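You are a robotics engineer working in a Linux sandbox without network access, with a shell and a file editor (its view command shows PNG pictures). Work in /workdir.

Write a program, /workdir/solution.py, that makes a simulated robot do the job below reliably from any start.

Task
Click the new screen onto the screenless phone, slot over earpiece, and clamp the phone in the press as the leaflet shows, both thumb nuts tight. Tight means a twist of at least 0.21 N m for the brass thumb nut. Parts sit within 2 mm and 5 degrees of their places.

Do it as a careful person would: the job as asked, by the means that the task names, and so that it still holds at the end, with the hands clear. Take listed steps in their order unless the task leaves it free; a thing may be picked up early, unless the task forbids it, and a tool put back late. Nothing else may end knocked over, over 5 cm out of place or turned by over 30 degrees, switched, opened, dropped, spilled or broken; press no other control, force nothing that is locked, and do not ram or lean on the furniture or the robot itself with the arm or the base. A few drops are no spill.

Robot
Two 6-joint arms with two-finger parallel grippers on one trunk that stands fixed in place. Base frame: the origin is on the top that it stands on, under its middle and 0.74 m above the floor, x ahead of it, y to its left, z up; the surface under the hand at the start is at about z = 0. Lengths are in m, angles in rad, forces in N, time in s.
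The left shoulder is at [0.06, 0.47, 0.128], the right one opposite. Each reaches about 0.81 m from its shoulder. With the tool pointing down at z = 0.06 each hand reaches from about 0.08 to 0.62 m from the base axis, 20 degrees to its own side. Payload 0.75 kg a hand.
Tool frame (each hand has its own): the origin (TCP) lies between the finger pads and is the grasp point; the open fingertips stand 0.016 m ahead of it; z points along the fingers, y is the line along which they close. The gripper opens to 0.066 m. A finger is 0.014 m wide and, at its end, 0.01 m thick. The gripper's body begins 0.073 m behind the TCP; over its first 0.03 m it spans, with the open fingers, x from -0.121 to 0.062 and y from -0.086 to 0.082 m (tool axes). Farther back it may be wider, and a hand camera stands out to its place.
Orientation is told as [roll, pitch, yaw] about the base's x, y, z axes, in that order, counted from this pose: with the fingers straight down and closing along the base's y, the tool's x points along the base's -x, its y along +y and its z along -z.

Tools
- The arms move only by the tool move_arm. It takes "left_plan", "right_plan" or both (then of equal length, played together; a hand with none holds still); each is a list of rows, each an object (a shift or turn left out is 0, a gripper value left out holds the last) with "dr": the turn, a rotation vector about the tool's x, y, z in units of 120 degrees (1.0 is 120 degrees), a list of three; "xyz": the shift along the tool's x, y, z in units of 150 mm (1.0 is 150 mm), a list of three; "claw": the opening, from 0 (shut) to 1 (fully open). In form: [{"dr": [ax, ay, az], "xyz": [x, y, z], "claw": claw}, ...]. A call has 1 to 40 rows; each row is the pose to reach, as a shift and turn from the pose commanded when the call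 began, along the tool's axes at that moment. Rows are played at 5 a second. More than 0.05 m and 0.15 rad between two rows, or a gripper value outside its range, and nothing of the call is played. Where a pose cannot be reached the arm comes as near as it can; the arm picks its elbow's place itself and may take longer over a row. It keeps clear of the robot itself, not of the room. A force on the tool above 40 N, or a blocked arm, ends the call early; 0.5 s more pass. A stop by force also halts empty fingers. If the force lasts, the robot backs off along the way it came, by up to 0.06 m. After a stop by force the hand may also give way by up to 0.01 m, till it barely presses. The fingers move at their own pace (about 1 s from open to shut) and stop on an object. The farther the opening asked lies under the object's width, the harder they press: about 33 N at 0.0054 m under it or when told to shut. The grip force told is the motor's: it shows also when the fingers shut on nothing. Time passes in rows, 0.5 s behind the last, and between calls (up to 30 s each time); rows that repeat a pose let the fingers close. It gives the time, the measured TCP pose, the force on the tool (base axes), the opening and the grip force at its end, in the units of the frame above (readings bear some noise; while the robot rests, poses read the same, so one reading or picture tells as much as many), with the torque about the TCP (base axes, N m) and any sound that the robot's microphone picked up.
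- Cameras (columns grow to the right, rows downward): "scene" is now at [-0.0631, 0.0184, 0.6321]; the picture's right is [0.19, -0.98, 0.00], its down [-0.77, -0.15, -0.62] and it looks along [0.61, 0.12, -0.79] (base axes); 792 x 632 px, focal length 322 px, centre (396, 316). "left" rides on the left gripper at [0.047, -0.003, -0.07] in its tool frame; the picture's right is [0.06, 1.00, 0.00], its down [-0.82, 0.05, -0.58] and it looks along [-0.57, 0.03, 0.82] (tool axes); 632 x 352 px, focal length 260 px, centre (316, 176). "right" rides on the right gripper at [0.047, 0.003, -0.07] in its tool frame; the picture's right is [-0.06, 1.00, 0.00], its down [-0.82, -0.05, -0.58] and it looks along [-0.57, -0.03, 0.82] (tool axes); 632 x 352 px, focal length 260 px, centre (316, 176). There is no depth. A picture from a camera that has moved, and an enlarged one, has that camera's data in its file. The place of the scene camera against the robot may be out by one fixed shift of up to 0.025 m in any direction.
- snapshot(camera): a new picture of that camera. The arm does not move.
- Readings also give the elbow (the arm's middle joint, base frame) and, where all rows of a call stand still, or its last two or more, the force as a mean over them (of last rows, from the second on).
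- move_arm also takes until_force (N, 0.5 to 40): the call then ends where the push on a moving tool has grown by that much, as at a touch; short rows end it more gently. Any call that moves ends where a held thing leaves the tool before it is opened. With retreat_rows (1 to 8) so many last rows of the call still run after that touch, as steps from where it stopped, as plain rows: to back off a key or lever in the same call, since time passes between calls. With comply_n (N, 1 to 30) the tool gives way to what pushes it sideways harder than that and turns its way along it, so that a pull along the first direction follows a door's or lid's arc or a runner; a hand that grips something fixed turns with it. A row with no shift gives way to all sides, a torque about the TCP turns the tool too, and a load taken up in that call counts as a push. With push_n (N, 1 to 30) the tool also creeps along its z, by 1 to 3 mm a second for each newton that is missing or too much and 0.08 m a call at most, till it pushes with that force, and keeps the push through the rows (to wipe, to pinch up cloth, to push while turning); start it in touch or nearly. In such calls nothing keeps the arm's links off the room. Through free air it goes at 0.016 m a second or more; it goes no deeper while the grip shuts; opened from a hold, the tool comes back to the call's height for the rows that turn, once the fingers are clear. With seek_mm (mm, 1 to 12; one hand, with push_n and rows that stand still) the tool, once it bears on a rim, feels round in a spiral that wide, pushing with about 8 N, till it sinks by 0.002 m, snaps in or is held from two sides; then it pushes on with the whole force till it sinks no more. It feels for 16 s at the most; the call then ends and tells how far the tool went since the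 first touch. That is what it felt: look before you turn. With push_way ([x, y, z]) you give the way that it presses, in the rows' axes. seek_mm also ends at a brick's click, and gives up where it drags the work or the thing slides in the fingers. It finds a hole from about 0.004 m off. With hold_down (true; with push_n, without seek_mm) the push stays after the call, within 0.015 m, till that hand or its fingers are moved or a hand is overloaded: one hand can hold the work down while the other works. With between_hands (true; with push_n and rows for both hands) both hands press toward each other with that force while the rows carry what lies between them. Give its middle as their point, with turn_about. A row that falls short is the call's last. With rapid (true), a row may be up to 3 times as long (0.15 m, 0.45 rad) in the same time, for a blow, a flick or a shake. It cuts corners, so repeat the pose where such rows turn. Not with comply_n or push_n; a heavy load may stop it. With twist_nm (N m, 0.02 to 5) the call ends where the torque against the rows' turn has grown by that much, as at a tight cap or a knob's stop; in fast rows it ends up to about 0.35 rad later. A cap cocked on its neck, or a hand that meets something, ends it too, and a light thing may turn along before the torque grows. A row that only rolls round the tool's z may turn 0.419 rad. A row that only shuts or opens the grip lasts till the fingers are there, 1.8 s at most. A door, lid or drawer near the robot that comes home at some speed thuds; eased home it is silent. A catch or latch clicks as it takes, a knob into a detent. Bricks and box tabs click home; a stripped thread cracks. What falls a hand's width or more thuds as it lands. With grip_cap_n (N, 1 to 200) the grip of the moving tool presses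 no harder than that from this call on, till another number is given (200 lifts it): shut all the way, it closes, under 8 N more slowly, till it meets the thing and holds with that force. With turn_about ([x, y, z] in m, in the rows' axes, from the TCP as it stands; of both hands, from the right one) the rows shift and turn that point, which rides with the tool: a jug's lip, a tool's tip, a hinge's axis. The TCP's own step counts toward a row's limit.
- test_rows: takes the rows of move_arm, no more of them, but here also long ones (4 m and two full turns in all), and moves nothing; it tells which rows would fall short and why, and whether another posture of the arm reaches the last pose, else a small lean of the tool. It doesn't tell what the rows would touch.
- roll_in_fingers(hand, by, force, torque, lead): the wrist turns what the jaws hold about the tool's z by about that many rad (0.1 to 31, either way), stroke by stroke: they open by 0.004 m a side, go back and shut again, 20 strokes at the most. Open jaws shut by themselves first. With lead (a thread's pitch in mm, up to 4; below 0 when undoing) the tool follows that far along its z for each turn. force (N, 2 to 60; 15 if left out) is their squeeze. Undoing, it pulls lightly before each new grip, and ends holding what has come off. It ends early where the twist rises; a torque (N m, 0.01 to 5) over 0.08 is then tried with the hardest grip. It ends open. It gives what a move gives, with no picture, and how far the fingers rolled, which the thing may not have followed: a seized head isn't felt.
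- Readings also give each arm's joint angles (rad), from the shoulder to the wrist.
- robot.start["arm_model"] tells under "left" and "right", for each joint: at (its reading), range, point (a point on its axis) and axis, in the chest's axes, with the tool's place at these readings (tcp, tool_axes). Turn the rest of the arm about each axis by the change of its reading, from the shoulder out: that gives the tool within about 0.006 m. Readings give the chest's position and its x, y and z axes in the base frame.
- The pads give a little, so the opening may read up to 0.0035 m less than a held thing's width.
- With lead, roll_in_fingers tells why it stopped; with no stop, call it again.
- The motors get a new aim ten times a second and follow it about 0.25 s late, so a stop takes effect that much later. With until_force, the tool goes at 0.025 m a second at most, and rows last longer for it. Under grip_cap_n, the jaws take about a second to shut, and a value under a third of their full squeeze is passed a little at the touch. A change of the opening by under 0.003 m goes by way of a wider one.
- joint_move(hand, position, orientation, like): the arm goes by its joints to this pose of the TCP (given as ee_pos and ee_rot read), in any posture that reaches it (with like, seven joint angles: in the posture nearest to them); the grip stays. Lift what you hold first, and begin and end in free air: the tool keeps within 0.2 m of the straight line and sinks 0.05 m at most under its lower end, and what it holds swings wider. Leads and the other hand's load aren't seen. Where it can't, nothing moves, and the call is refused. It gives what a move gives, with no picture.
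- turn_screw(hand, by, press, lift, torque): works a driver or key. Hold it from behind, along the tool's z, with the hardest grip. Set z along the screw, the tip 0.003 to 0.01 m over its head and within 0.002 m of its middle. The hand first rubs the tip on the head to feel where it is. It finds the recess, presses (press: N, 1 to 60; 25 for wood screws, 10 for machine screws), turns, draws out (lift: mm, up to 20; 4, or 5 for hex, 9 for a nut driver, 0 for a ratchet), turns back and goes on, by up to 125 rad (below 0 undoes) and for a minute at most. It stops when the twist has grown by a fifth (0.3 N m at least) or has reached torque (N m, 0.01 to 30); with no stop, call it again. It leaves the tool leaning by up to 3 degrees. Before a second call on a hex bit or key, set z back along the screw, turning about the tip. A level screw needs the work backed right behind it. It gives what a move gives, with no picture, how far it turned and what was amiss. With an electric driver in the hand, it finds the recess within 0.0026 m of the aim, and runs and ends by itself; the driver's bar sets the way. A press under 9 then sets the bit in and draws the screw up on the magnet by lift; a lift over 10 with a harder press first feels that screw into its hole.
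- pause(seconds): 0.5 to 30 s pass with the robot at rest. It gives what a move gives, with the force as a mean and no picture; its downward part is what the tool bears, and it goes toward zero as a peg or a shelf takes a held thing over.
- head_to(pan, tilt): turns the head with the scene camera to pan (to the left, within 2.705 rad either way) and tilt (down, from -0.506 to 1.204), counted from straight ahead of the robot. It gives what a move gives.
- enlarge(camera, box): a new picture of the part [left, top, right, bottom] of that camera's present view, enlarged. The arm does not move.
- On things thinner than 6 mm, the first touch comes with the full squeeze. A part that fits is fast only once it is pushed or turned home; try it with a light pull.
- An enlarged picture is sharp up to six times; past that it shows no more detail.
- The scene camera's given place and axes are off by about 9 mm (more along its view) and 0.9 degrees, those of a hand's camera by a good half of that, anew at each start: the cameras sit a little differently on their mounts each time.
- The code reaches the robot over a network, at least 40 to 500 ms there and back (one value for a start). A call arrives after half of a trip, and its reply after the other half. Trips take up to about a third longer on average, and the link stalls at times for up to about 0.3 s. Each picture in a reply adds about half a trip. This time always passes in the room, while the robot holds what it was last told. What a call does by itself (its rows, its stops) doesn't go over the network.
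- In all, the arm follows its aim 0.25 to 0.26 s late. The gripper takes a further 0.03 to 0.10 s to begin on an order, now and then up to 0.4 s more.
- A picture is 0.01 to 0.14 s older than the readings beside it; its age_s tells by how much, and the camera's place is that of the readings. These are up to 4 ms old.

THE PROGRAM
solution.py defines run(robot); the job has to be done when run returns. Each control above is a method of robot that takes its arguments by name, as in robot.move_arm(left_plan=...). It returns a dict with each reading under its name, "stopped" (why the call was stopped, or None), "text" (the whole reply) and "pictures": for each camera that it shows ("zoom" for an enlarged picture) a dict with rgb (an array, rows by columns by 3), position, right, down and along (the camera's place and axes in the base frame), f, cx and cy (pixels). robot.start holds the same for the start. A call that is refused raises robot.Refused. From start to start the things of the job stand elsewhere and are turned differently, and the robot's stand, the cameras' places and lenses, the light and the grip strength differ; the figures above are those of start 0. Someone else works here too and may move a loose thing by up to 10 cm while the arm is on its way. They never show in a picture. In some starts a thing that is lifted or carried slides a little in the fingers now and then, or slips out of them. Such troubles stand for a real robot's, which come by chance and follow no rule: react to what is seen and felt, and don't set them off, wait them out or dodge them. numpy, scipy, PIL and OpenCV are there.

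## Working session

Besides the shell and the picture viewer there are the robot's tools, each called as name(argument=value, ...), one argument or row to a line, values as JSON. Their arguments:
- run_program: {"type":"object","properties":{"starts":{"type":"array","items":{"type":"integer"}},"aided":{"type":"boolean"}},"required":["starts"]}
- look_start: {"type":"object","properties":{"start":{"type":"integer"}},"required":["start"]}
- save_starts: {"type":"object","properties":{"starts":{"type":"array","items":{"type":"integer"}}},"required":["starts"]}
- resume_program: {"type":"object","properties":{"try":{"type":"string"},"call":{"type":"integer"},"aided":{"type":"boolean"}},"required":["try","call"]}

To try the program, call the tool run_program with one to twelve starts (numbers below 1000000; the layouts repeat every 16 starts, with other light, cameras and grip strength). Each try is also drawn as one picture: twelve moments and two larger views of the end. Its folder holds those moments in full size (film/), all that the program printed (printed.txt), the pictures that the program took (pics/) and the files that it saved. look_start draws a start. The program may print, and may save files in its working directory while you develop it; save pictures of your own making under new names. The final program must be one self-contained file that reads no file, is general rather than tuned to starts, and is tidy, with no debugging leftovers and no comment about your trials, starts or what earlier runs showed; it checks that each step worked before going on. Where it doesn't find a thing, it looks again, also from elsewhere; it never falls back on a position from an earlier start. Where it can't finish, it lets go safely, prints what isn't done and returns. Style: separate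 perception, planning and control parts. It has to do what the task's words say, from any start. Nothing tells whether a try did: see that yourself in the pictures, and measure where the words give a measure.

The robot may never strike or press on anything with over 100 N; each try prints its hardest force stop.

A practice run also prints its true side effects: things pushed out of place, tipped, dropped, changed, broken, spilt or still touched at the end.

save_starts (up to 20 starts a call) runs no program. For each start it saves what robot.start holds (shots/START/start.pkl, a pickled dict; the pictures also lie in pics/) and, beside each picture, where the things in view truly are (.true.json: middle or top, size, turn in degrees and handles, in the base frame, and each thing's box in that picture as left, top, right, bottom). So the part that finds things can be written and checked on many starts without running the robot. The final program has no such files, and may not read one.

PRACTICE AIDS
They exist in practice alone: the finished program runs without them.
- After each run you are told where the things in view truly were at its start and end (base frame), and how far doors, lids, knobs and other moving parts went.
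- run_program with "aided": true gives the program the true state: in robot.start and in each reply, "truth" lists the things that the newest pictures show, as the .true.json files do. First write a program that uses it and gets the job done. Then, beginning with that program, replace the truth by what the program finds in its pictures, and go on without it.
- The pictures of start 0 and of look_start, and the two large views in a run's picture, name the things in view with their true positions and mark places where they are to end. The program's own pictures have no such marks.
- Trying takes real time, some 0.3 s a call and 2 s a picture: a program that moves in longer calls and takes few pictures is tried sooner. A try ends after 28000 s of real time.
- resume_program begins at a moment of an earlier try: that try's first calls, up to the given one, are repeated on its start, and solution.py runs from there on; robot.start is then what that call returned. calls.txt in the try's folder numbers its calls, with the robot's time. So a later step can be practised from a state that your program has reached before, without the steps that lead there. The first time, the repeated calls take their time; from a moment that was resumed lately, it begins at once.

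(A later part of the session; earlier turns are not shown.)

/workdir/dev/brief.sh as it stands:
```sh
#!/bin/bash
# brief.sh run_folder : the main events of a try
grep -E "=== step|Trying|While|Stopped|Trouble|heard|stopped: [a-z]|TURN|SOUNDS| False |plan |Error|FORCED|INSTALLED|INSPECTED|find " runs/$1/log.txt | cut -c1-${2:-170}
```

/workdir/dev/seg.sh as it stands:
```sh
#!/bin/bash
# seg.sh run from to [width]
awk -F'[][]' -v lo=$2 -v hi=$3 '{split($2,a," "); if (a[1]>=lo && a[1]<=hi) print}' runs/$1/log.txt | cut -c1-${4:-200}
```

```bash
cd /workdir; cat src/g_job.py
```

```text
# =============================================================================
# The job
# =============================================================================

def offset_from(seat, part):
    """How a part lies against the nearest of the poses that are as good as its seat."""
    return min((between(T, part.world) for T in alike(part, seat)), key=lambda off: abs(off[5]))


def is_near(part, seat):
    off = offset_from(seat, part)
    return norm(off[:2]) < 10 * MM and norm(off[3:]) < 15 * DEG


def sits(part, seat):
    off = offset_from(seat, part)
    level = norm(off[3:5]) < (2 if part.shape.symmetry else 8) * DEG
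    return level and norm(off[:2]) < 1.6 * MM and off[2] < 2 * MM and (abs(off[5]) < 3 * DEG or not part.shape.symmetry)


class Handler:
    """Picks parts up and puts them down, with one arm at a time."""

    ATTEMPTS = 16
    CARRY_HEIGHT = 48 * MM
    SPOTS = [(0.3, 0.3), (0.3, -0.3), (0.14, 0.2), (0.14, -0.2), (0.44, 0.16), (0.44, -0.16), (0.24, 0.0),
             (0.44, 0.44), (0.44, -0.44), (0.0, 0.24), (0.0, -0.24)]

    def __init__(self, arms, bench, planner):
        self.arms, self.bench, self.planner = arms, bench, planner

    def make_room_for(self, arm):
        for other in self.arms:
            if other is not arm:
                other.park()

    def locate(self, part):
        """Find a part anew: with the arms out of the way, else from above where it was last, else all over the bench."""
        bench = self.bench
        self.make_room_for(None)
        bench.new_overview()
        if bench.find(part, fallen=True):
            return
        for x, y in [part.world[:2, 3]] + self.SPOTS:
            for arm, place in self.planner.lookouts(x, y):
                self.make_room_for(arm)
                arm.travel(place, claw=1.0)
                if bench.find(part, arm.picture(), (x - 0.13, x + 0.13, y - 0.13, y + 0.13), fallen=True):
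                    return
        raise Trouble('the %s is not to be seen' % part.name)

    # ----- picking up -----

    def look_at_loose(self, arm, part, wide):
        demand(self.bench.sight_part(arm, part, wide), 'the %s is not where it was' % part.name)

    def pick(self, part, move):
        arm = move.arm
        part.local = move.source
        over = (22 * MM if is_upset(part) else part.shape.top - apply(move.grasp, TIP_CORNERS)[:, 2].min()) + 7 * MM
        across = (part.world @ move.grasp)[:3, 1]
        along = np.cross(across, (0, 0, 1)) / np.hypot(*across[:2])
        up = np.cross(along, across)

        def target(height):
            return shifted(part.world @ move.grasp, height * up)

        def bring_to(height, sideways, upward, tries):
            scales = np.array([along * (0.3 if part.shape.symmetry else 1), across, up * sideways / upward])

            def miss(q):
                T = arm.true_pose(q)
                return np.r_[scales @ apply(T - target(height), FINGER_TIP), between(target(0), T)[3:] * (0.11, 0.04, 0.04)]
            arm.settle(miss, lambda m: np.abs(m).max() < sideways, tries)

        self.make_room_for(arm)
        arm.travel(raised(target(0), 60 * MM), claw=opening_for(part) / FULL_GAP)
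        self.look_at_loose(arm, part, wide=True)
        arm.go(target(over))
        self.look_at_loose(arm, part, wide=False)
        bring_to(over, max((opening_for(part) - part.shape.width) / 2 - 2.2 * MM, 1.3 * MM) / 1.5, 4 * MM, 5)
        last = 1.5 * MM * move.scrapes
        arm.go(target(last), stride=5 * MM)
        demand((arm.hand.world - target(last))[2, 3] < 4.5 * MM, 'the fingers find no room beside the %s' % part.name)
        bring_to(last, 1.8 * MM, (1.5 if move.scrapes else 1) * MM, 3)
        if move.scrapes:
            arm.sink((arm.hand.world - target(0))[2, 3] + 2 * MM, rest=False)
        arm.grip(0)
        demand(self.holds(arm, part), 'the fingers missed the %s' % part.name)
        part.attach(arm.hand)
        arm.load = HANDLING[part.name].weight

    @staticmethod
    def holds(arm, part):
        return -5 * MM < arm.gap - part.shape.width < 2 * MM

    @staticmethod
    def overhang(part):
        """How far the fingertips reach below a held part."""
        return -apply(inv(part.local), TIP_CORNERS)[:, 2].min()

    def carry(self, arm, part, *places):
        """Take a held part by way of poses: low over the bench, and above the studs."""
        points = np.vstack([apply(part.local, cloud(part.shape, 15 * MM)), FINGER_TIP, *arm.hand.shape.corners])

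        def lack(T):
            x, y, z = apply(inv(self.bench.press.world) @ T, points).T
            away = np.hypot(np.maximum(np.abs(x) - STUD_X, 0), y)
            return (np.clip(STUD_TOP + 50 * MM - away, self.CARRY_HEIGHT, STUD_TOP + 14 * MM) - z).max()

        arm.travel(*(place @ inv(part.local) for place in places), lack=lack)

    # ----- putting down -----

    def look_at_held(self, arm, part, wide=False):
        demand(self.holds(arm, part), 'the %s slipped' % part.name)
        demand(self.bench.sight_stack(arm, part, wide), 'the %s is not to be seen in the hand' % part.name)

    def look_at_placed(self, arm, part, wide=False):
        demand(self.bench.sight_stack(arm, part, wide), 'the %s is not to be seen in the press' % part.name)

    def bring_over(self, arm, part, entry):
        """Bring a held part over its place in the press. The grip is checked before the part passes the studs."""
        def hand(height, beside=0.0):
            return shifted(entry(), (beside, 0, height)) @ inv(part.local)

        if norm(between(entry(), part.world) * (1, 1, 0, 0.05, 0.05, 0.05)) < 15 * MM:
            arm.go(raised(arm.hand.world, max(entry()[2, 3] - part.world[2, 3], 0) + 8 * MM))
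        else:
            self.carry(arm, part, *self.planner.staging(arm, part, raised(entry(), max(55 * MM - entry()[2, 3], 0))))
            demand(self.holds(arm, part) and self.bench.sight_held(arm, part), 'the %s slipped' % part.name)
            arm.go(hand(14 * MM, (part.world - entry())[0, 3]), hand(14 * MM))
        self.look_at_held(arm, part, wide=True)
        arm.go(hand(4 * MM))

    def line_up(self, arm, part, entry):
        """Hold the part a little above its entry, so that sinking by the shoulder brings it there."""
        ends = np.array([[-0.42, 0, 0], [0.42, 0, 0]]) * part.shape.length * (part.shape.symmetry > 0)

        def miss(q):
            held = arm.true_pose(q) @ part.local
            above = held[2, 3] - entry()[2, 3]
            off = apply(arm.true_pose(arm.by_shoulder(q, -above)) @ part.local, ends) - apply(entry(), ends)
            return np.r_[off[:, :2].ravel(), 0.3 * (above - 4 * MM), 0.03 * held[:2, 2]]

        def within(share):
            return lambda m: max(norm(m[:2]), norm(m[2:4]), *np.abs(m[4:])) < share * HANDLING[part.name].play

        for lap in range(4):
            arm.settle(miss, within(1.0 if lap else 1.3), 6)
            self.look_at_held(arm, part)
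            if within(1.15 + 0.1 * lap)(miss(arm.q)):
                return
        demand(within(2)(miss(arm.q)), 'the %s does not line up' % part.name)

    def enter(self, arm, part, entry, end):
        """Start a held part into its guide, if it has one, on its way down to the pose end(). After a miss, aim against it."""
        ends, lead = [[-0.42 * part.shape.length, 0, 0], [0.42 * part.shape.length, 0, 0]], np.zeros(3)
        for _ in range(4):
            self.line_up(arm, part, lambda: shifted(entry(), lead))
            misses = []
            for most in (12 * MM, 5 * MM):
                arm.sink(min(part.world[2, 3] - end()[2, 3] + 0.5 * MM, most))
                if (entry() - end())[2, 3] < 3 * MM:
                    return
                self.look_at_held(arm, part)
                if apply(part.world, ends)[:, 2].max() < entry()[2, 3] - 1.5 * MM:
                    return
                misses.append((part.world - entry())[:3, 3] * (1, 1, 0))
            lead = np.clip(lead - 0.6 * misses[0], -1 * MM, 1 * MM)
            arm.go(shifted(entry(), lead + (0, 0, 4 * MM)) @ inv(part.local))
        raise Trouble('the %s does not go in' % part.name)

    def slide_down(self, arm, part, end):
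        """Lower a part along its guide. Where it binds, set it straight and go on."""
        def miss(q):
            off = between(end(), arm.true_pose(q) @ part.local)
            return np.r_[off[:2], 0.05 * off[3:]]

        for attempt in range(4):
            if part.world[2, 3] < end()[2, 3] + 2.5 * MM:
                return
            if attempt:
                arm.follow([arm.q], 30 * MM)
                self.look_at_held(arm, part)
                arm.settle(miss, lambda m: np.abs(m).max() < 0.6 * MM, 3)
            arm.go(raised(end(), -0.5 * MM) @ inv(part.local), stride=6 * MM)

    @staticmethod
    def let_go(arm, part):
        part.attach(None)
        arm.grip(arm.gap + 7 * MM)
        arm.load = 0.0
        arm.go(raised(arm.hand.world, 35 * MM))

    def place(self, arm, part, seat):
        """Put a held part in the press, as far down as the fingertips can follow it."""
        sizes = HANDLING[part.name]

        def no_lower_than(height):
            return raised(seat(), max(height, sizes.ledge + 1 * MM + self.overhang(part)) - sizes.seat)

        entry, end = partial(no_lower_than, sizes.entry), partial(no_lower_than, sizes.seat)
        self.bring_over(arm, part, entry)
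        self.enter(arm, part, entry, end)
        self.slide_down(arm, part, end)
        self.let_go(arm, part)
        part.local = raised(part.local, max(sizes.seat - part.world[2, 3], -10 * MM))
        self.look_at_placed(arm, part)

    def set_down(self, arm, part, place):
        """Lay a held part on the bench."""
        place = raised(place, max(-apply(place @ inv(part.local), TIP_CORNERS)[:, 2].min(), -2 * MM))
        self.carry(arm, part, raised(place, 15 * MM))
        arm.go(place @ inv(part.local), stride=4 * MM)
        self.let_go(arm, part)

    def back_out(self, part, source):
        """After a trouble: put the part back if it is still held, and leave the hands empty."""
        for arm in self.arms:
            if part.rides_on(arm.hand) and arm.gap > 10 * MM:
                try:
                    self.set_down(arm, part, source)
                except Trouble as trouble:
                    print('While putting the %s back: %s.' % (part.name, trouble))
        self.bench.forget(part)
        for arm in self.arms:
            arm.load = 0.0
            if not arm.parked:
                arm.grip(max(opening_for(part), arm.gap))

    # ----- pressing -----

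    def press_on(self, part, along, done=lambda: False):
        """Press on a part in the press with shut fingers, harder and harder until done() holds."""
        arm, T = self.planner.touch(part, along, 0)
        self.make_room_for(arm)
        arm.travel(raised(T, 15 * MM), claw=0.0)
        self.look_at_placed(arm, part)
        arm.go(raised(T, 3 * MM))
        arm.settle(lambda q: (arm.true_pose(q) - T)[:2, 3], lambda m: norm(m) < 3 * MM, 2)
        for depth in (10 * MM, 13 * MM):
            arm.sink(depth, rest=False)
            if done():
                break
        arm.go(raised(T, 30 * MM))
        self.look_at_placed(arm, part)

    def press_home(self, part, seat):
        """Press on the higher end of a slab that hangs on the studs. Tells whether the part sits then."""
        for _ in range(2 if part.shape.length > 2 * STUD_X else 0):
            if sits(part, seat) or norm((part.world - seat)[:2, 3]) > 3 * MM or part.world[2, 3] > STUD_TOP - 5 * MM:
                break
            self.press_on(part, 45 * MM * np.clip(part.world[2, 0] / (2 * DEG), -1, 1))
        return sits(part, seat)

    # ----- parts that have gone astray -----

    def inspect(self, part, seat):
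        """Take a close look at a part that has been found anew."""
        arm, T = self.planner.touch(part, 0, 0)
        self.make_room_for(arm)
        arm.travel(raised(T, 40 * MM), claw=opening_for(part) / FULL_GAP)
        seen = self.bench.sight_fallen(arm, part)
        demand(seen or not is_near(part, seat), 'the %s is not to be seen in the press' % part.name)

    def drag(self, part, arm, T, shift):
        """Drag a part by pressing on its middle with shut fingers."""
        self.make_room_for(arm)
        arm.travel(raised(T, 25 * MM), claw=0.0)
        arm.go(raised(T, 3 * MM + 10 * MM * tilt_of(part.world)))
        arm.wipe(shift * (1 + 12 * MM / norm(shift)), 2.5 + HANDLING[part.name].weight)
        arm.go(raised(arm.hand.world, 30 * MM))

    # ----- whole moves -----

    def put_aside(self, part, move):
        demand(move is not None, 'the %s is out of reach' % part.name)
        self.pick(part, move)
        self.set_down(move.arm, part, move.goal)

    def attempt(self, part, seat, missed):
        """One try at bringing a part to its seat, or into a state from which it gets there. Tells whether it sits."""
        goals = alike(part, seat())
        move = None if is_upset(part) else self.planner.best(part, goals, avoid=missed)
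        hard = move is None or len(missed) >= (1 if tilt_of(part.world) > 2 * DEG else 2)
        drag = self.planner.drag(part, goals) if hard and part.shape.symmetry and not self.lies_well(part, move) else None
        if drag is not None:
            missed.clear()
            self.drag(part, *drag)
        elif move is not None:
            missed.append(move.source @ move.grasp)
            self.pick(part, move)
            missed.clear()
            turn = inv(seat()) @ move.goal
            self.place(move.arm, part, lambda: seat() @ turn)
            return self.press_home(part, seat())
        else:
            self.put_aside(part, self.planner.tipping(part) if is_upset(part) else self.planner.relay(part, goals))
        self.bench.forget(part)
        return False

    def lies_well(self, part, move):
        """Whether a part can be taken as it lies, though no arm reaches both it and its seat."""
        return move is None and self.planner.best(part, [part.world]) is not None and tilt_of(part.world) < 2 * DEG

    def install(self, part, seat):
        """Bring a part to the pose seat(). After a trouble, begin again from wherever it has got to."""
        missed = []
        for _ in range(self.ATTEMPTS):
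            lost = part not in self.bench.known
            if lost:
                self.locate(part)
            source = part.world
            try:
                if lost:
                    self.inspect(part, seat())
                if self.press_home(part, seat()) or self.attempt(part, seat, missed):
                    self.bench.stack.append(part)
                    return
            except Trouble as trouble:
                print('Trying again: %s.' % trouble)
                self.back_out(part, source)
        raise Trouble('the %s does not come to its place' % part.name)


class Turner:
    """Runs the nuts down their studs and tightens them, by strokes of the wrist."""

    STROKE, STEP, FINE_STEP = 4.7, 0.27, 0.08
    LAPS = [0.4] + 11 * [0.8] + 20 * [1.6]
    WRIST_STIFFNESS, WRIST_PLAY = 8.5, 0.006
    BEARING, TIGHT, FIRM = 0.17, 0.28, 0.345
    ROOM, SEEN_DOWN = 0.33 * MM, 2.0 * MM
    OPENING = 38 * MM

    def __init__(self, bench, planner, handler):
        self.bench, self.planner, self.handler = bench, planner, handler

    def on_stud(self, k, height):
        return level_over(self.bench.press, height) @ pose((k * STUD_X, 0, 0))

    def stand_upright(self, nut, height):
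        nut.local = self.on_stud(np.sign(apply(inv(self.bench.press.world), nut.world[:3, 3])[0]), height)

    def seen_height(self, arm, nut):
        """How high the pictures show a nut above the plate."""
        counted = nut.local
        for _ in range(3):
            if self.bench.sight_nut(arm, nut):
                height, nut.local = nut.world[2, 3] - PLATE_TOP, counted
                return height
            arm.go(raised(arm.hand.world, 12 * MM) @ pose(turn=(0, 0, 0.4)))
        raise Trouble('a nut is not on its stud')

    def centre_on(self, arm, nut, tolerance):
        """Set the wrist's own axis on the nut's, however the wrist is rolled."""
        goal = apply(self.planner.turner(nut)[1], (0, 0, 13 * MM))

        def miss(q):
            T = arm.true_pose(q * (np.arange(6) != ROLL))
            return np.r_[(apply(T, (0, 0, 13 * MM)) - goal) * (1, 1, 0.5), 0.04 * T[:2, 2]]

        arm.settle(miss, lambda m: np.abs(m).max() < tolerance, 4)

    def go_to(self, nut, look):
        """Bring open fingers round a nut on its stud."""
        arm, T = self.planner.turner(nut)
        if norm((arm.hand.world - T)[:3, 3]) > 5 * MM:
            self.handler.make_room_for(arm)
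            arm.travel(raised(T, 25 * MM), claw=40 * MM / FULL_GAP)
            if look:
                self.seen_height(arm, nut)
            arm.go(raised(T, 20 * MM), T, stride=7 * MM)
        self.centre_on(arm, nut, 0.9 * MM)
        return arm

    def take_hold(self, arm, nut):
        arm.grip(0)
        demand(self.handler.holds(arm, nut), 'the fingers missed a nut')

    def twist(self, arm):
        """The twist on the nut, from the wrist's reading and from how far it trails its aim."""
        return (arm.reply[arm.side + '_torque'][2] + self.WRIST_STIFFNESS * (arm.roll_lag - self.WRIST_PLAY)) / 2

    def spin(self, arm, nut, angle):
        """Turn a free nut, clockwise or back. Tells whether it ran all the way."""
        count = int(np.ceil(abs(angle) / self.STROKE))
        end, free = angle / count / 2, True
        for _ in range(count):
            if free:
                arm.roll_to(-end, self.OPENING)
                self.centre_on(arm, nut, 1.3 * MM)
                self.take_hold(arm, nut)
                free = arm.roll_to(end, twist_nm=0.2 if angle > 0 else 0.7)
                nut.local = raised(nut.local, -(arm.wound + end) * THREAD_LEAD)
        arm.roll_to(0, self.OPENING)
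        return free

    def run_down(self, nut):
        """Run a nut that lies on its thread down until it is just short of the plate."""
        start = HANDLING['nut'].seat
        self.stand_upright(nut, start if nut.world[2, 3] > start - 2 * MM else nut.world[2, 3])
        for lap in range(4):
            arm = self.go_to(nut, look=not lap)
            free = self.spin(arm, nut, max(nut.world[2, 3] - PLATE_TOP - self.ROOM, 0.1 * MM) / THREAD_LEAD)
            height = self.seen_height(arm, nut)
            if height < self.SEEN_DOWN:
                self.stand_upright(nut, PLATE_TOP + self.ROOM)
                return
            self.stand_upright(nut, PLATE_TOP + height - 1 * MM)
            if not free:
                self.spin(self.go_to(nut, look=False), nut, -np.pi)
        raise Trouble('a nut does not run down')

    def turn_on(self, nut, angle, look):
        """Turn a nut on in steps, and in fine ones once it bears. Gives the last twist."""
        arm = self.go_to(nut, look)
        aim, twist, most = -angle / 2, 0.0, 0.0
        arm.roll_to(aim)
        self.take_hold(arm, nut)
        while most < self.FIRM and aim < angle / 2 + (0.5 if most > self.BEARING else -0.1):
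            aim += self.FINE_STEP if most > self.BEARING else min(self.STEP, angle / 2 - aim)
            arm.roll_to(aim)
            twist = self.twist(arm)
            most = max(most, twist)
        if most > self.BEARING:
            arm.roll_to(arm.wound)
        arm.grip(self.OPENING)
        return twist

    def tighten(self, nuts):
        """Turn the nuts by turns, so that the plate stays level, until each withstands the twist after the other."""
        tight, look = 0, False
        for visit, lap in enumerate(self.LAPS):
            try:
                twist = self.turn_on(nuts[visit % 2], lap, look or visit % 12 > 9)
                tight, look = tight + 1 if twist > self.TIGHT else 0, False
            except Trouble as trouble:
                print('Trying again: %s.' % trouble)
                self.handler.make_room_for(None)
                tight, look = 0, True
            if tight == 3:
                return
        raise Trouble('a nut does not come tight')

    def loosen(self, nuts):
        for nut in 2 * nuts:
            self.spin(self.go_to(nut, look=False), nut, -1.2)


class Job:
    """The steps of the leaflet."""

    def __init__(self, robot):
        self.robot, self.sounds = robot, []
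        self.arms = [Arm(robot, side, self.sounds) for side in ('left', 'right')]
        self.bench = Bench(robot, self.arms)
        self.planner = Planner(self.bench, self.arms)
        self.handler = Handler(self.arms, self.bench, self.planner)
        self.turner = Turner(self.bench, self.planner, self.handler)

    def get_ready(self):
        bench = self.bench
        self.handler.make_room_for(None)
        bench.survey()
        x, y = bench.press.world[:2, 3]
        for arm, beside, height in [(self.arms[0], 0.13, 0.16), (self.arms[1], -0.13, 0.16), (self.arms[0], 0.09, 0.2)]:
            self.handler.make_room_for(arm)
            arm.travel(flat(x, y + beside, height, -np.sign(beside) * np.pi / 2) @ DOWN)
            if bench.align_with_arm(arm):
                return
        raise Trouble('the hand cameras do not find the press')

    def lay_on(self, part, below, turn=0.0):
        self.handler.install(part, lambda: level_over(below, HANDLING[part.name].seat) @ flat(0, 0, 0, turn))

    def fit_mould(self):
        self.lay_on(self.bench.mould, self.bench.press)

    def fit_phone(self):
        """The earpiece goes to the left, as on the leaflet."""
        mould = self.bench.mould
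        self.lay_on(self.bench.phone, mould, 0 if np.sin(yaw_of(mould.world)) < 0 else np.pi)

    def lay_screen(self):
        self.lay_on(self.bench.screen, self.bench.phone)

    def clicked(self):
        return [sound for sound in self.sounds if sound in ('snap', 'pop')][-1:] == ['snap']

    def click_screen(self):
        screen = self.bench.screen
        for _ in range(3):
            try:
                for along in (0, 35 * MM, -35 * MM):
                    self.handler.press_on(screen, along, self.clicked)
                    if self.clicked():
                        return
            except Trouble as trouble:
                print('While pressing on the screen: %s.' % trouble)
            if self.clicked():
                return
            print('Trying again: the screen does not click.')
            self.bench.forget(screen)
            self.lay_screen()
        raise Trouble('the screen does not click')

    def fit_pad(self):
        self.lay_on(self.bench.pad, self.bench.press)

    def fit_plate(self):
        self.lay_on(self.bench.plate, self.bench.press)

    def pair_nuts(self):
        """Each nut with the stud that it is brought to most easily."""
        for nut in self.bench.nuts:
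            if nut not in self.bench.known:
                self.handler.locate(nut)

        def cost(nut, k):
            move = self.planner.best(nut, alike(nut, self.turner.on_stud(k, HANDLING['nut'].seat)))
            return 20 if move is None else move.cost

        return min((list(zip(self.bench.nuts, sides)) for sides in ((1, -1), (-1, 1))),
                   key=lambda pairs: sum(cost(*pair) for pair in pairs))

    def fit_nut(self, nut, k):
        for _ in range(3):
            self.handler.install(nut, lambda: self.turner.on_stud(k, HANDLING['nut'].seat))
            try:
                return self.turner.run_down(nut)
            except Trouble as trouble:
                print('Trying again: %s.' % trouble)
                self.handler.back_out(nut, nut.world)
        raise Trouble('a nut does not run down')

    def fit_nuts(self):
        for nut, k in self.pair_nuts():
            self.fit_nut(nut, k)

    def tighten_nuts(self):
        """Uneven pressure can unclick the screen. Then it is pressed on anew."""
        nuts = [body for body in reversed(self.bench.stack) if body in self.bench.nuts]
        self.turner.tighten(nuts)
        for _ in range(2):
            if not self.clicked():
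                print('Trying again: the screen has come loose.')
                self.turner.loosen(nuts)
                self.turner.tighten(nuts[::-1])
        demand(self.clicked(), 'the screen has come loose')

    def steps(self):
        return [('look at the bench', self.get_ready), ('put the mould on the studs', self.fit_mould),
                ('lay the phone in the mould', self.fit_phone), ('lay the screen on the phone', self.lay_screen),
                ('click the screen on', self.click_screen), ('lay the pad on', self.fit_pad),
                ('lay the plate on', self.fit_plate), ('run the nuts down', self.fit_nuts),
                ('tighten the nuts', self.tighten_nuts)]

    def withdraw(self):
        """Open the fingers and take the hands away."""
        for arm in self.arms:
            try:
                if not arm.parked:
                    arm.grip(max(arm.gap + 7 * MM, 40 * MM))
                arm.park()
            except Trouble as trouble:
                print('While withdrawing: %s.' % trouble)


def run(robot):
    job = Job(robot)
    steps = job.steps()
    for k, (_, step) in enumerate(steps):
        try:
            step()
        except Trouble as trouble:
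            print('Stopped: %s. Not done: %s.' % (trouble, ', '.join(name for name, _ in steps[k:])))
            break
    job.withdraw()
```

```bash
cd /workdir; dev/brief.sh 040_start116 220 | head -80; ls runs/040_start116 | head -30; ls runs/040_start116/film
```

```text
[  0    3s] === step 0 look at the bench
[  6   24s] find mould True (130.9 182.8 -3.7 | 0.5 -1.1 9.1) f.mould:1.00/227
[  7   29s] find plate True (430.0 494.7 18.6 | -1.0 -0.6 107.4) f.plate:1.00/152
[ 11   74s] find pad False (0.0 0.0 0.0 | 0.0 0.0 0.0) f.pad:0.37/152
[ 12   98s] find screen True (282.7 -129.7 10.6 | 1.3 0.4 -64.5) f.screen:1.00/156
[ 13  105s] find phone True (207.4 -167.8 5.2 | 1.2 0.4 -64.5) f.phone:0.99/222
[ 14  108s] find nut True (399.2 141.8 0.5 | 0.6 -0.6 -0.0) f.nut:1.00/82
[ 15  111s] find nut True (472.8 78.1 2.4 | 0.4 -0.4 -0.0) f.nut:1.00/81
[ 17  120s] === step 1 put the mould on the studs
[ 17  120s] plan mould ('1.26', 'left', 'grasp', '(4.0 0.0 15.8 | 0.0 0.0 0.0)', 'goal', '(321.7 163.2 14.0 | 0.0 0.0 -91.0)')
[ 41  174s] === step 2 lay the phone in the mould
[ 41  174s] plan phone ('3.67', 'left', 'grasp', '(-19.4 0.0 13.6 | 0.0 -30.0 0.0)', 'goal', '(322.2 162.5 22.0 | 0.0 0.0 -90.9)')
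[ 64  228s] === step 3 lay the screen on the phone
[ 64  228s] plan screen ('3.21', 'left', 'grasp', '(-18.1 0.0 11.5 | 0.0 -25.0 0.0)', 'goal', '(322.4 162.5 28.5 | 0.0 0.0 -90.8)')
[ 94  286s] === step 4 click the screen on
[ 99  295s]     move_arm stopped: None ['heard: snap']
[102  300s] === step 5 lay the pad on
[110  336s] find pad True (322.5 162.5 14.5 | -1.2 0.1 89.0) f.pad:0.17/152
[113  353s] === step 6 lay the plate on
[113  353s] plan plate ('1.27', 'left', 'grasp', '(4.0 0.0 13.3 | 0.0 0.0 0.0)', 'goal', '(321.7 163.2 37.5 | 0.0 0.0 -91.0)')
[135  411s] === step 7 run the nuts down
[135  411s] plan nut ('0.51', 'left', 'grasp', '(0.0 0.0 17.8 | 0.0 0.0 0.0)', 'goal', '(323.1 247.2 55.0 | 0.0 0.0 -46.0)')
[135  411s] plan nut ('2.48', 'left', 'grasp', '(-2.7 0.0 19.1 | 0.0 -10.0 0.0)', 'goal', '(320.2 79.2 55.0 | 0.0 0.0 -61.0)')
[135  412s] plan nut ('0.50', 'left', 'grasp', '(0.0 0.0 17.8 | 0.0 0.0 0.0)', 'goal', '(320.2 79.2 55.0 | 0.0 0.0 -61.0)')
[135  412s] plan nut ('2.48', 'left', 'grasp', '(-2.7 0.0 19.1 | 0.0 -10.0 0.0)', 'goal', '(323.1 247.2 55.0 | 0.0 0.0 -46.0)')
[135  412s] plan nut ('0.51', 'left', 'grasp', '(0.0 0.0 17.8 | 0.0 0.0 0.0)', 'goal', '(323.1 247.2 55.0 | 0.0 0.0 -46.0)')
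[191  561s] plan nut ('2.48', 'left', 'grasp', '(-2.7 0.0 19.1 | 0.0 -10.0 0.0)', 'goal', '(320.2 79.2 55.0 | 0.0 0.0 -61.0)')
[247  699s] === step 8 tighten the nuts
[253  707s] TURN 1 (0.4, False) 0.05 z 47.83
[261  719s] TURN 0 (0.8, False) 0.05 z 47.85
[269  732s] TURN 1 (0.8, False) 0.01 z 47.83
[279  745s] TURN 0 (0.8, False) 0.07 z 47.85
[288  757s] TURN 1 (0.8, False) -0.00 z 47.83
[301  773s] TURN 0 (0.8, False) 0.42 z 47.85
[311  785s] TURN 1 (0.8, False) 0.08 z 47.83
[324  801s] TURN 0 (0.8, False) 0.37 z 47.85
[341  822s] TURN 1 (0.8, False) 0.42 z 47.83
[354  839s] TURN 0 (0.8, False) 0.35 z 47.85
[357  844s] SOUNDS ['snap'] calls 357 real 844
calls.txt
film
film.png
fit_006_find.jpg
fit_007_find.jpg
fit_012_find.jpg
fit_013_find.jpg
fit_014_find.jpg
fit_015_find.jpg
fit_017_align.jpg
fit_019_part.jpg
fit_021_part.jpg
fit_026_held.jpg
fit_029_stack.jpg
fit_033_stack.jpg
fit_036_stack.jpg
fit_041_stack.jpg
fit_043_part.jpg
fit_045_part.jpg
fit_050_held.jpg
fit_053_stack.jpg
fit_057_stack.jpg
fit_060_stack.jpg
fit_064_stack.jpg
fit_066_part.jpg
fit_068_part.jpg
fit_072_held.jpg
fit_075_stack.jpg
fit_084_stack.jpg
fit_089_stack.jpg
00_0s.png
01_28s.png
02_63s.png
03_90s.png
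04_118s.png
05_153s.png
06_192s.png
07_244s.png
08_305s.png
09_382s.png
10_472s.png
11_561s.png
```

```bash
cd /workdir; cat src/d_bench.py
```

```text
class Trouble(Exception):
    """Something did not go as planned."""


def demand(condition, complaint):
    if not condition:
        raise Trouble(complaint)


def camera_pose(picture):
    u, _, v = np.linalg.svd(np.c_[picture['right'], picture['down'], picture['along']])
    T = pose(picture['position'])
    T[:3, :3] = u @ v
    return T


class Bench:
    """Keeps track of where the things are, with the scene camera and the hands' cameras."""

    PRESS_AREA = (0.15, 0.48, -0.3, 0.3)
    WHOLE_AREA = (-0.05, 0.62, -0.62, 0.62)
    TILTS = np.array([(18, 0, 0), (-18, 0, 0), (0, 15, 0), (0, -15, 0)]) * DEG
    NUT_TILTS = [tilt * DEG * np.array([np.cos(a), np.sin(a), 0]) for tilt, ways in ((180, 1), (90, 12), (28, 6), (155, 4))
                 for a in np.arange(ways) * 2 * np.pi / ways]
    SURE, LIKELY = 0.94, 0.68

    def __init__(self, robot, arms):
        self.robot, self.arms = robot, arms
        self.scene = Body('scene camera', local=camera_pose(robot.start['pictures']['scene']))
        self.overview = View(robot.start['pictures']['scene'], self.scene)
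        self.press = Body('press', press_shape())
        self.mould = Body('mould', mould_shape())
        self.phone = Body('phone', phone_shape())
        self.screen = Body('screen', screen_shape())
        self.pad = Body('pad', slab_shape(96.9, 28.0, 8, 'dark'))
        self.plate = Body('plate', slab_shape(99.85, 27.05, 10, 'red'))
        self.nuts = [Body('nut', nut_shape()) for _ in range(2)]
        self.loose = [self.mould, self.plate, self.pad, self.screen, self.phone] + self.nuts
        self.known = []
        self.stack = [self.press]
        self.fixtures = [Body('robot', robot_shape([arm.chain.shoulder for arm in arms]))]

    def blockers(self):
        return self.known + [body for arm in self.arms for body in arm.bulk]

    def around(self, points, without):
        """The things that may be near these points."""
        low, high = points.min(axis=0)[:2] - 0.14, points.max(axis=0)[:2] + 0.14
        return self.fixtures + [body for body in self.known if body not in without
                                and np.all((body.world[:2, 3] > low) & (body.world[:2, 3] < high))]

    def ground(self, points, without):
        """How high the things stand at these points' places, but for those left out."""
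        return np.max([body.tops(points) for body in self.around(points, without)], axis=0)

    def room(self, points, without):
        """How far points keep from the table and from the things, but for those left out."""
        return min(points[:, 2].min(), *(body.distance(points) for body in self.around(points, without)))

    def lay_flat(self, part):
        """Set a part that seems to lie level right on what is under it."""
        T = part.world
        heights = self.ground(apply(T, part.shape.sole(5 * MM)), [part])
        fall, ray = T[2, 3] - heights.max(), (self.scene.world - T)[:3, 3]
        if tilt_of(T) < (2.5 if part.shape.symmetry else 7) * DEG and abs(fall) < 3.5 * MM:
            if np.mean(heights > heights.max() - 0.5 * MM) > 0.5:
                part.local = flat(*(T[:3, 3] - ray * fall / ray[2]), yaw_of(T))

    # ----- pictures -----

    def new_overview(self):
        self.overview = View(self.robot.snapshot(camera='scene')['pictures']['scene'], self.scene)

    def zoom(self, T, shape, margin=25 * MM):
        """An enlarged scene picture round a shape at a pose."""
        pixels = self.overview.project(apply(T, np.vstack(shape.corners)))[0]
        size = self.overview.size
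        border = margin * self.overview.f / norm(T[:3, 3] - self.scene.world[:3, 3])
        box = size * np.clip(((np.ptp(pixels, axis=0) + 2 * border) / size).max(), 1 / 6, 1)
        corner = np.clip((pixels.min(axis=0) + pixels.max(axis=0) - box) / 2, 0, size - box)
        reply = self.robot.enlarge(camera='scene', box=[int(v) for v in np.r_[corner, corner + box]])
        return View(reply['pictures']['zoom'], self.scene)

    # ----- finding things from afar -----

    def survey(self):
        """Find the press and the loose parts. Their known heights correct the scene camera."""
        self.new_overview()
        views = {self.press: self.find_press()}
        for part in self.loose:
            views[part] = self.find(part)
        self.level_scene({body: view for body, view in views.items() if view is not None})
        for part, mat in ((self.screen, mat_shape(22, -8, (0, -86), 50)), (self.pad, mat_shape(0, 0, (-82, 0, 82), 77))):
            if part in self.known and abs(part.world[2, 3] - RIB_TOP) < 5 * MM:
                self.fixtures.append(Body('mat', mat, level_over(part, 0)))
        for part in self.known[1:]:
            self.lay_flat(part)

    def find_press(self):
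        found = []
        for _, T in candidates(self.overview, self.press.shape, 0, self.PRESS_AREA, 4):
            self.press.local, given = T, self.scene.local.copy()
            view = self.zoom(T, self.press.shape, 35 * MM)
            fit = Fit([(view, self.press)], {self.press: spread(12, 18, 0.8, 4)}, []).search((6, 3, 1.5)).refine()
            found.append((fit.agreement(), self.press.local, view))
            if fit.agreement() > 0.7:
                break
        agreement, self.press.local, view = max(found, key=lambda item: item[0], default=(0, None, None))
        demand(agreement > 0.5, 'the press is not to be seen')
        self.known.append(self.press)
        self.move_all(raised(np.eye(4), -self.press.world[2, 3]))
        return view

    def move_all(self, change):
        for body in [self.scene] + self.known + self.fixtures[1:]:
            if body.parent is None:
                body.local = change @ body.local

    def level_scene(self, views):
        """Tilt and lift the whole scene so that the things that lie flat come to their heights."""
        rows, misses = [], []
        for body in views:
            x, y, z = body.world[:3, 3]
            height = 0 if body is self.press or body in self.nuts else RIB_TOP
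            if body is not self.mould and tilt_of(body.world) < 3 * DEG and abs(z - height) < 10 * MM:
                weight = 0.3 if body in self.nuts else 1.0
                rows.append(weight * np.array([1, y, -x]))
                misses.append(weight * (height - z))
        rows, misses = np.vstack([rows, [[0, 0.07, 0], [0, 0, 0.07]]]), np.r_[misses, 0, 0]
        lift, roll, pitch = np.linalg.lstsq(rows, misses, rcond=None)[0]
        self.move_all(pose((0, 0, lift), (roll, pitch, 0)))
        self.press.local = flat(*self.press.world[:2, 3], 0, yaw_of(self.press.world))
        Fit([(views[self.press], self.press)], {self.press: spread(2, 1.5, 0.1, 0.5)}, self.blockers()).refine()

    def places(self, part, view, area, fallen):
        """Where a part may lie by its colours: on the bench and, if it may have fallen, on the press or against it."""
        found = candidates(view, part.shape, 2 * MM if part in self.nuts else RIB_TOP - 4 * MM, area, 10)
        found = [item for item in found if not self.taken(view, item[1], part)][:4]
        x, y = self.press.world[:2, 3]
        for height in (26 * MM, 46 * MM) if fallen else ():
            found += candidates(view, part.shape, height, (x - 0.07, x + 0.07, y - 0.13, y + 0.13), 1)
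        for tilt in np.array([30, -30, 55, -55]) * DEG if fallen and part.shape.symmetry else ():
            height = abs(np.sin(tilt)) * part.shape.width / 2 + 3 * MM
            found += candidates(view, part.shape, height, (x - 0.1, x + 0.1, y - 0.13, y + 0.13), 1, tilt)
        found = sorted((item for item in found if not self.taken(view, item[1], part)), key=lambda item: -item[0])
        return [T for score, T in found if score > 0.4 * found[0][0]]

    def guesses(self, part, close, area, fallen):
        """Views, poses and their spreads from which to fit a part: first as its colours suggest, then tilted."""
        shape, seen = part.shape, []
        for T in self.places(part, close or self.overview, area, fallen):
            views = [view for view, other in seen if norm((T - other)[:2, 3]) < 30 * MM]
            seen.append((close or (views[0] if views else self.zoom(T, shape, 35 * MM)), T))
            for tilt in (2, 9):
                yield *seen[-1], spread(8, 8, tilt, 5) if shape.symmetry else spread(5, 5, tilt / 2, 0.01)
        middle = pose((0, 0, 0.6 * shape.top))
        for (view, T), turn in product(seen[:3], self.TILTS if shape.symmetry else self.NUT_TILTS):
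            turned, ray = T @ middle @ pose(turn=turn) @ inv(middle), (view.camera.world - T)[:3, 3]
            T = shifted(turned, ray * (max(shape.lowest(T) - 0.14 * shape.length, 1 * MM) - shape.lowest(turned)) / ray[2])
            yield view, T, spread(8, 8, 9, 7) if shape.symmetry else spread(4, 4, 8, 0.01)

    def match(self, part, view, sigma, fallen):
        """Fit a part from where it is put. Gives how well its edges agree, less if it seems not to rest on anything."""
        fit = Fit([(view, part)], {part: sigma}, self.blockers()).search((6, 3, 1.5)).refine()
        least = 0.5 if part in self.nuts and view.camera is not self.scene else 0.35
        if len(fit.sights[0].edges) < least * len(part.shape.edges) or colour_share(view, part, self.blockers()) < 0.25:
            return 0.0
        if part in self.nuts and any(norm((part.world - nut.world)[:2, 3]) < 26 * MM for nut in self.nuts if nut in self.known):
            return 0.0
        bearing, doubt = (part.shape.sole(), 2 * MM) if part.shape.symmetry else (np.vstack(part.shape.corners), 7 * MM)
        gap = self.room(apply(part.world, bearing), [part]) if fallen else 0.0
        return fit.agreement() - 0.12 * ramp(abs(gap), doubt, doubt + 4 * MM)

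    def find(self, part, close=None, area=WHOLE_AREA, fallen=False):
        """Look for a loose part in the overview or in a hand's view. Gives the view that shows it, or None."""
        self.forget(part)
        best = (self.LIKELY, part.local, None)
        for count, (view, part.local, sigma) in enumerate(self.guesses(part, close, area, fallen)):
            best = max(best, (self.match(part, view, sigma, fallen), part.local, view), key=lambda item: item[0])
            if best[0] > self.SURE - count * (0.005 if fallen else 0.05) and best[2] is not None:
                break
        _, part.local, view = best
        if view is not None:
            self.known.append(part)
        return view

    def taken(self, view, T, part):
        """Whether what a view shows at this place is the robot, or a part that could be mistaken for the given one."""
        rivals = self.nuts + [body for body in (self.phone, self.screen) if body not in self.stack] if part in self.nuts else []
        eye, top = view.camera.world[:3, 3], apply(T, (0, 0, part.shape.top))
        behind = eye + (top - eye) * eye[2] / (eye - top)[2]
        return hidden(behind[None], eye, self.fixtures[:1] + [body for body in rivals if body in self.known])[0]

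    def forget(self, part):
        part.attach(None)
        self.known = [body for body in self.known if body is not part]
        self.stack = [body for body in self.stack if body is not part]

    def is_bare(self, T, shape):
        """Whether the overview shows nothing but the table where a shape would lie."""
        x, y = shape.length / 2 + 10 * MM, shape.width / 2 + 20 * MM
        grid = [(a, b, 0) for a in np.linspace(-x, x, 21) for b in np.linspace(-y, y, 11)]
        pixels = self.overview.project(apply(T, grid))[0]
        if not self.overview.inside(pixels).all():
            return False
        u, v = pixels.round().astype(int).T
        return np.mean(sum(self.overview.colour(name)[v, u] for name in ('grey', 'dark', 'green', 'red', 'brass'))) < 0.02

    # ----- measuring from nearby -----

    def sight_part(self, arm, part, wide):
        """Measure the hand against a part that lies before it. Tells whether the part is there."""
        view = arm.picture()
        for search in sorted({wide, True}):
            free = {arm.hand: spread(10, 8, 3, 3) if search else spread(2, 2, 0.7, 0.7)}
            fit = Fit([(view, part)], free, self.blockers())
            if search:
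                fit.search((8, 4, 2))
            off = fit.refine().offset()
            if fit.agreement() > 0.6 and norm(off[:3]) < 20 * MM and norm(off[3:]) < 9 * DEG:
                arm.learn()
                return True
            fit.undo()
        return False

    @staticmethod
    def shows(view, body):
        return bool(view.inside(view.project(body.world[:3, 3])[0]))

    def align_with_arm(self, arm):
        """Remove the scene camera's sideways error, from a hand's look at the press."""
        view, read = arm.picture(), arm.hand.world
        pairs = [(view, body) for body in self.known if self.shows(view, body)]
        best = (0, None)
        for shift in [(0, 0)] + [(x, y) for x in (-0.018, 0.018) for y in (-0.018, 0.018)]:
            arm.hand.local = shifted(read, (*shift, 0))
            fit = Fit(pairs, {arm.hand: spread(14, 8, 3, 3)}, self.blockers()).search((10, 5, 2.5)).refine()
            best = max(best, (fit.agreement(self.press), arm.hand.local), key=lambda item: item[0])
            if best[0] > 0.7:
                break
        if best[0] < 0.5:
            arm.hand.local = read
            return False
        change = pose((*(read - best[1])[:2, 3], 0))
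        self.move_all(change)
        arm.hand.local = change @ best[1]
        arm.learn()
        return True

    def sight_nut(self, arm, nut):
        """Measure the hand against the press, and how high a nut stands on its stud."""
        close, far = arm.picture(), self.zoom(self.press.world, self.press.shape, 10 * MM)
        below = [body for body in self.stack if body is not nut]
        height = spread(0.1, 3, 0.1, 0.01)
        for guides in ([], below + [nut], below):
            before = [(body, body.local) for body in (arm.hand, nut, self.scene)]
            if guides:
                Fit([(far, nut)], {nut: height}, self.blockers()).search((2.5, 1.2))
                Fit([(close, body) for body in guides], {arm.hand: spread(5, 5, 2, 2)}, self.blockers()).search().refine()
                Fit([(close, nut), (far, nut)], {nut: height}, self.blockers()).search((2.5, 1.2))
            free = {arm.hand: spread(2, 2, 0.7, 0.7), self.scene: spread(0.1, 0.1, 0.02, 0.02), nut: height / 3}
            fit = Fit([(view, body) for view in (close, far) for body in below + [nut]], free, self.blockers())
            fit.refine((2.0, 1.2, 0.8, 0.5, 0.5))
            if fit.agreement(nut, close) > 0.75 and (fit.overall(close, below) or 0) > 0.55:
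                arm.learn()
                return True
            for body, local in before:
                body.local = local
        return False

    def sight_held(self, arm, part):
        """Measure how a part lies in the fingers. Tells whether it is there."""
        fit = Fit([(arm.picture(), part)], {part: self.slack(part)}, self.blockers()).search((5, 2.5, 1.2)).refine()
        if fit.agreement() < 0.55:
            fit.undo()
        return fit.agreement() >= 0.55

    @staticmethod
    def slack(part):
        return spread(4.5, 4, 5, 3) if part.shape.symmetry else spread(3.5, 3.5, 5, 0.01)

    def sight_fallen(self, arm, part):
        """Measure a part that lies anyhow: against the hand first, and then both against the scene."""
        part.attach(arm.hand)
        seen = self.sight_stack(arm, part, True, part)
        part.attach(None)
        self.lay_flat(part)
        return seen

    def sight_stack(self, arm, part, wide, focus=None):
        """Measure the hand, and a part that is held or lies there, against the press and what is on it."""
        focus = focus or self.press
        close, far = arm.picture(), self.zoom(focus.world, focus.shape, (10 if focus is self.press else 35) * MM)
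        below = [body for body in self.stack if body is not part]
        for search in sorted({wide, True}):
            before = [(body, body.local) for body in [arm.hand, part, self.scene] + below]
            if search:
                own = self.slack(part)
                if part.rides_on(arm.hand):
                    Fit([(close, part)], {part: own}, self.blockers()).search((5, 2.5, 1.2)).refine()
                pairs = [(close, body) for body in below] + ([(far, part)] if part.rides_on(arm.hand) else [])
                Fit(pairs, {arm.hand: spread(7, 6, 2, 2)}, self.blockers()).search((6, 3, 1.5)).refine()
                if not part.rides_on(arm.hand):
                    Fit([(close, part), (far, part)], {part: own}, self.blockers()).search((5, 2.5, 1.2))
            free = {arm.hand: spread(2, 2, 0.7, 0.7) if search else spread(0.5, 0.3, 0.2, 0.2),
                    self.scene: spread(0.1, 0.1, 0.02, 0.02),
                    part: spread(1, 1, 1, 0.7 if part.shape.symmetry else 0.01)}
            free.update({body: spread(0.3, 0.05, 0.03, 0.2 if body.shape.symmetry else 0.01) for body in below[1:]})
            fit = Fit([(view, body) for view in (close, far) for body in below + [part]], free, self.blockers())
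            fit.refine((2.0, 1.2, 0.8, 0.5, 0.5))
            ties = [share for share in (fit.overall(close, below), fit.overall(far, [part])) if share is not None]
            if fit.agreement(part, close) > 0.55 and ties and min(ties) > 0.45:
                arm.learn()
                return True
            for body, local in before:
                body.local = local
        return False
```

```bash
cd /workdir; dev/seg.sh 040_start116 0 16 220; dev/seg.sh 040_start116 102 114 220; ls runs/040_start116/pics | head -30; ls runs/040_start116/ | grep -E "fit_1[01]"
```

```text
[  0    3s] left mount (1.30 1.23 -2.48 | -0.62 0.47 0.42)
[  0    3s] right mount (0.95 -1.26 -6.35 | 0.28 0.13 0.14)
[  0    3s] === step 0 look at the bench
[  6   24s] find mould True (130.9 182.8 -3.7 | 0.5 -1.1 9.1) f.mould:1.00/227
[  7   29s] find plate True (430.0 494.7 18.6 | -1.0 -0.6 107.4) f.plate:1.00/152
[ 11   74s] find pad False (0.0 0.0 0.0 | 0.0 0.0 0.0) f.pad:0.37/152
[ 12   98s] find screen True (282.7 -129.7 10.6 | 1.3 0.4 -64.5) f.screen:1.00/156
[ 13  105s] find phone True (207.4 -167.8 5.2 | 1.2 0.4 -64.5) f.phone:0.99/222
[ 14  108s] find nut True (399.2 141.8 0.5 | 0.6 -0.6 -0.0) f.nut:1.00/82
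[ 15  111s] find nut True (472.8 78.1 2.4 | 0.4 -0.4 -0.0) f.nut:1.00/81
[ 15  111s]    press (322.4 155.8 0.6 | 0.2 -0.0 89.0)
[ 15  111s]    mould (131.2 183.0 0.0 | 0.0 0.0 9.1)
[ 15  111s]    plate (430.2 494.8 13.5 | 0.5 -0.5 107.4)
[ 15  111s]    screen (283.7 -130.0 14.0 | 0.0 0.0 -64.5)
[ 15  111s]    phone (206.6 -167.1 14.0 | 0.0 0.0 -64.5)
[ 15  111s]    nut (398.9 141.7 -0.0 | 0.0 0.0 -0.0)
[ 15  111s]    nut (473.2 78.1 0.0 | 0.0 0.0 -0.0)
[ 16  115s]     l travel/get_ready 20 rows; at (324.3 286.4 159.0 | 0.2 0.2 -90.0) lag [-2.4  4.2 -1.3 -4.3 -3.7 -1.5] F [1.2, -0.7, 0.1] Tz 0.02 gap 66.2
[102  300s] stack screen True {} hand moved (-0.09 -0.11 0.10 | 0.10 -0.01 0.05) err (1.87 -1.92 -0.77 | 2.68 -2.66 -3.18)
[102  300s]        c.press:0.95/51 c.mould:0.47/9 c.phone:1.00/19 c.screen:0.98/44 f.press:0.90/233 f.mould:0.94/154 f.phone:0.76/46 f.screen:1.00/106
[102  300s]        part moved (-0.27 -0.29 -1.10 | 0.10 0.15 0.08) in press (-0.9 -0.6 27.4 | 0.2 0.2 -179.7) in hand (-3.4 -0.8 -49.1 | 0.1 0.0 0.2)
[102  300s] === saved state 5 at call 102
[102  300s] === step 5 lay the pad on
[103  304s]     l travel/park 21 rows; at (299.2 468.9 220.7 | 0.1 0.2 0.0) lag [ 6.2 -0.7 -1.7 -1.6  5.2  6.7] F [0.9, 0.3, 1.7] Tz 0.02 gap 0.1
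[110  336s] find pad True (322.5 162.5 14.5 | -1.2 0.1 89.0) f.pad:0.17/152
[111  348s]     l travel/inspect 21 rows; at (321.5 159.0 78.0 | -0.1 0.3 -90.9) lag [ 1.5  0.9  0.1 -1.8  3.6  4.1] F [1.8, -3.3, -0.4] Tz -0.01 gap 66.0
[113  353s] stack pad True {} hand moved (-0.05 0.42 0.30 | -0.03 -0.02 0.06) err (1.84 -1.55 -0.43 | 2.66 -2.67 -3.11)
[113  353s]        c.press:0.87/106 c.mould:0.93/52 c.phone:0.98/45 c.screen:0.90/110 c.pad:0.72/29 f.press:0.88/233 f.mould:0.93/123 f.phone:0.80/45 f.screen:0.99/103 f.pad:0.81/91
[113  353s]        part moved (0.08 0.68 0.18 | 1.41 -0.13 0.13) in press (-0.7 -0.5 13.8 | 0.0 0.0 0.1) in hand (-3.4 0.3 -63.3 | 0.2 0.2 -180.0)
[113  353s] === saved state 6 at call 113
[113  353s] === step 6 lay the plate on
[113  353s] plan plate ('1.27', 'left', 'grasp', '(4.0 0.0 13.3 | 0.0 0.0 0.0)', 'goal', '(321.7 163.2 37.5 | 0.0 0.0 -91.0)')
[114  359s]     l travel/pick 19 rows; at (431.6 498.0 86.7 | -0.7 0.5 -72.5) lag [ 0.6  3.7 -4.7  0.5  3.7  0.8] F [-0.1, -0.3, -0.2] Tz -0.02 gap 66.0
000_left.json
000_left.png
000_right.json
000_right.png
000_scene.json
000_scene.png
003_scene.json
003_scene.png
004_zoom.json
004_zoom.png
005_zoom.json
005_zoom.png
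006_zoom.json
006_zoom.png
007_zoom.json
007_zoom.png
009_zoom.json
009_zoom.png
010_zoom.json
010_zoom.png
011_zoom.json
011_zoom.png
012_zoom.json
012_zoom.png
014_zoom.json
014_zoom.png
016_zoom.json
016_zoom.png
017_zoom.json
017_zoom.png
fit_102_stack.jpg
fit_110_find.jpg
fit_113_stack.jpg
fit_115_part.jpg
fit_117_part.jpg
```

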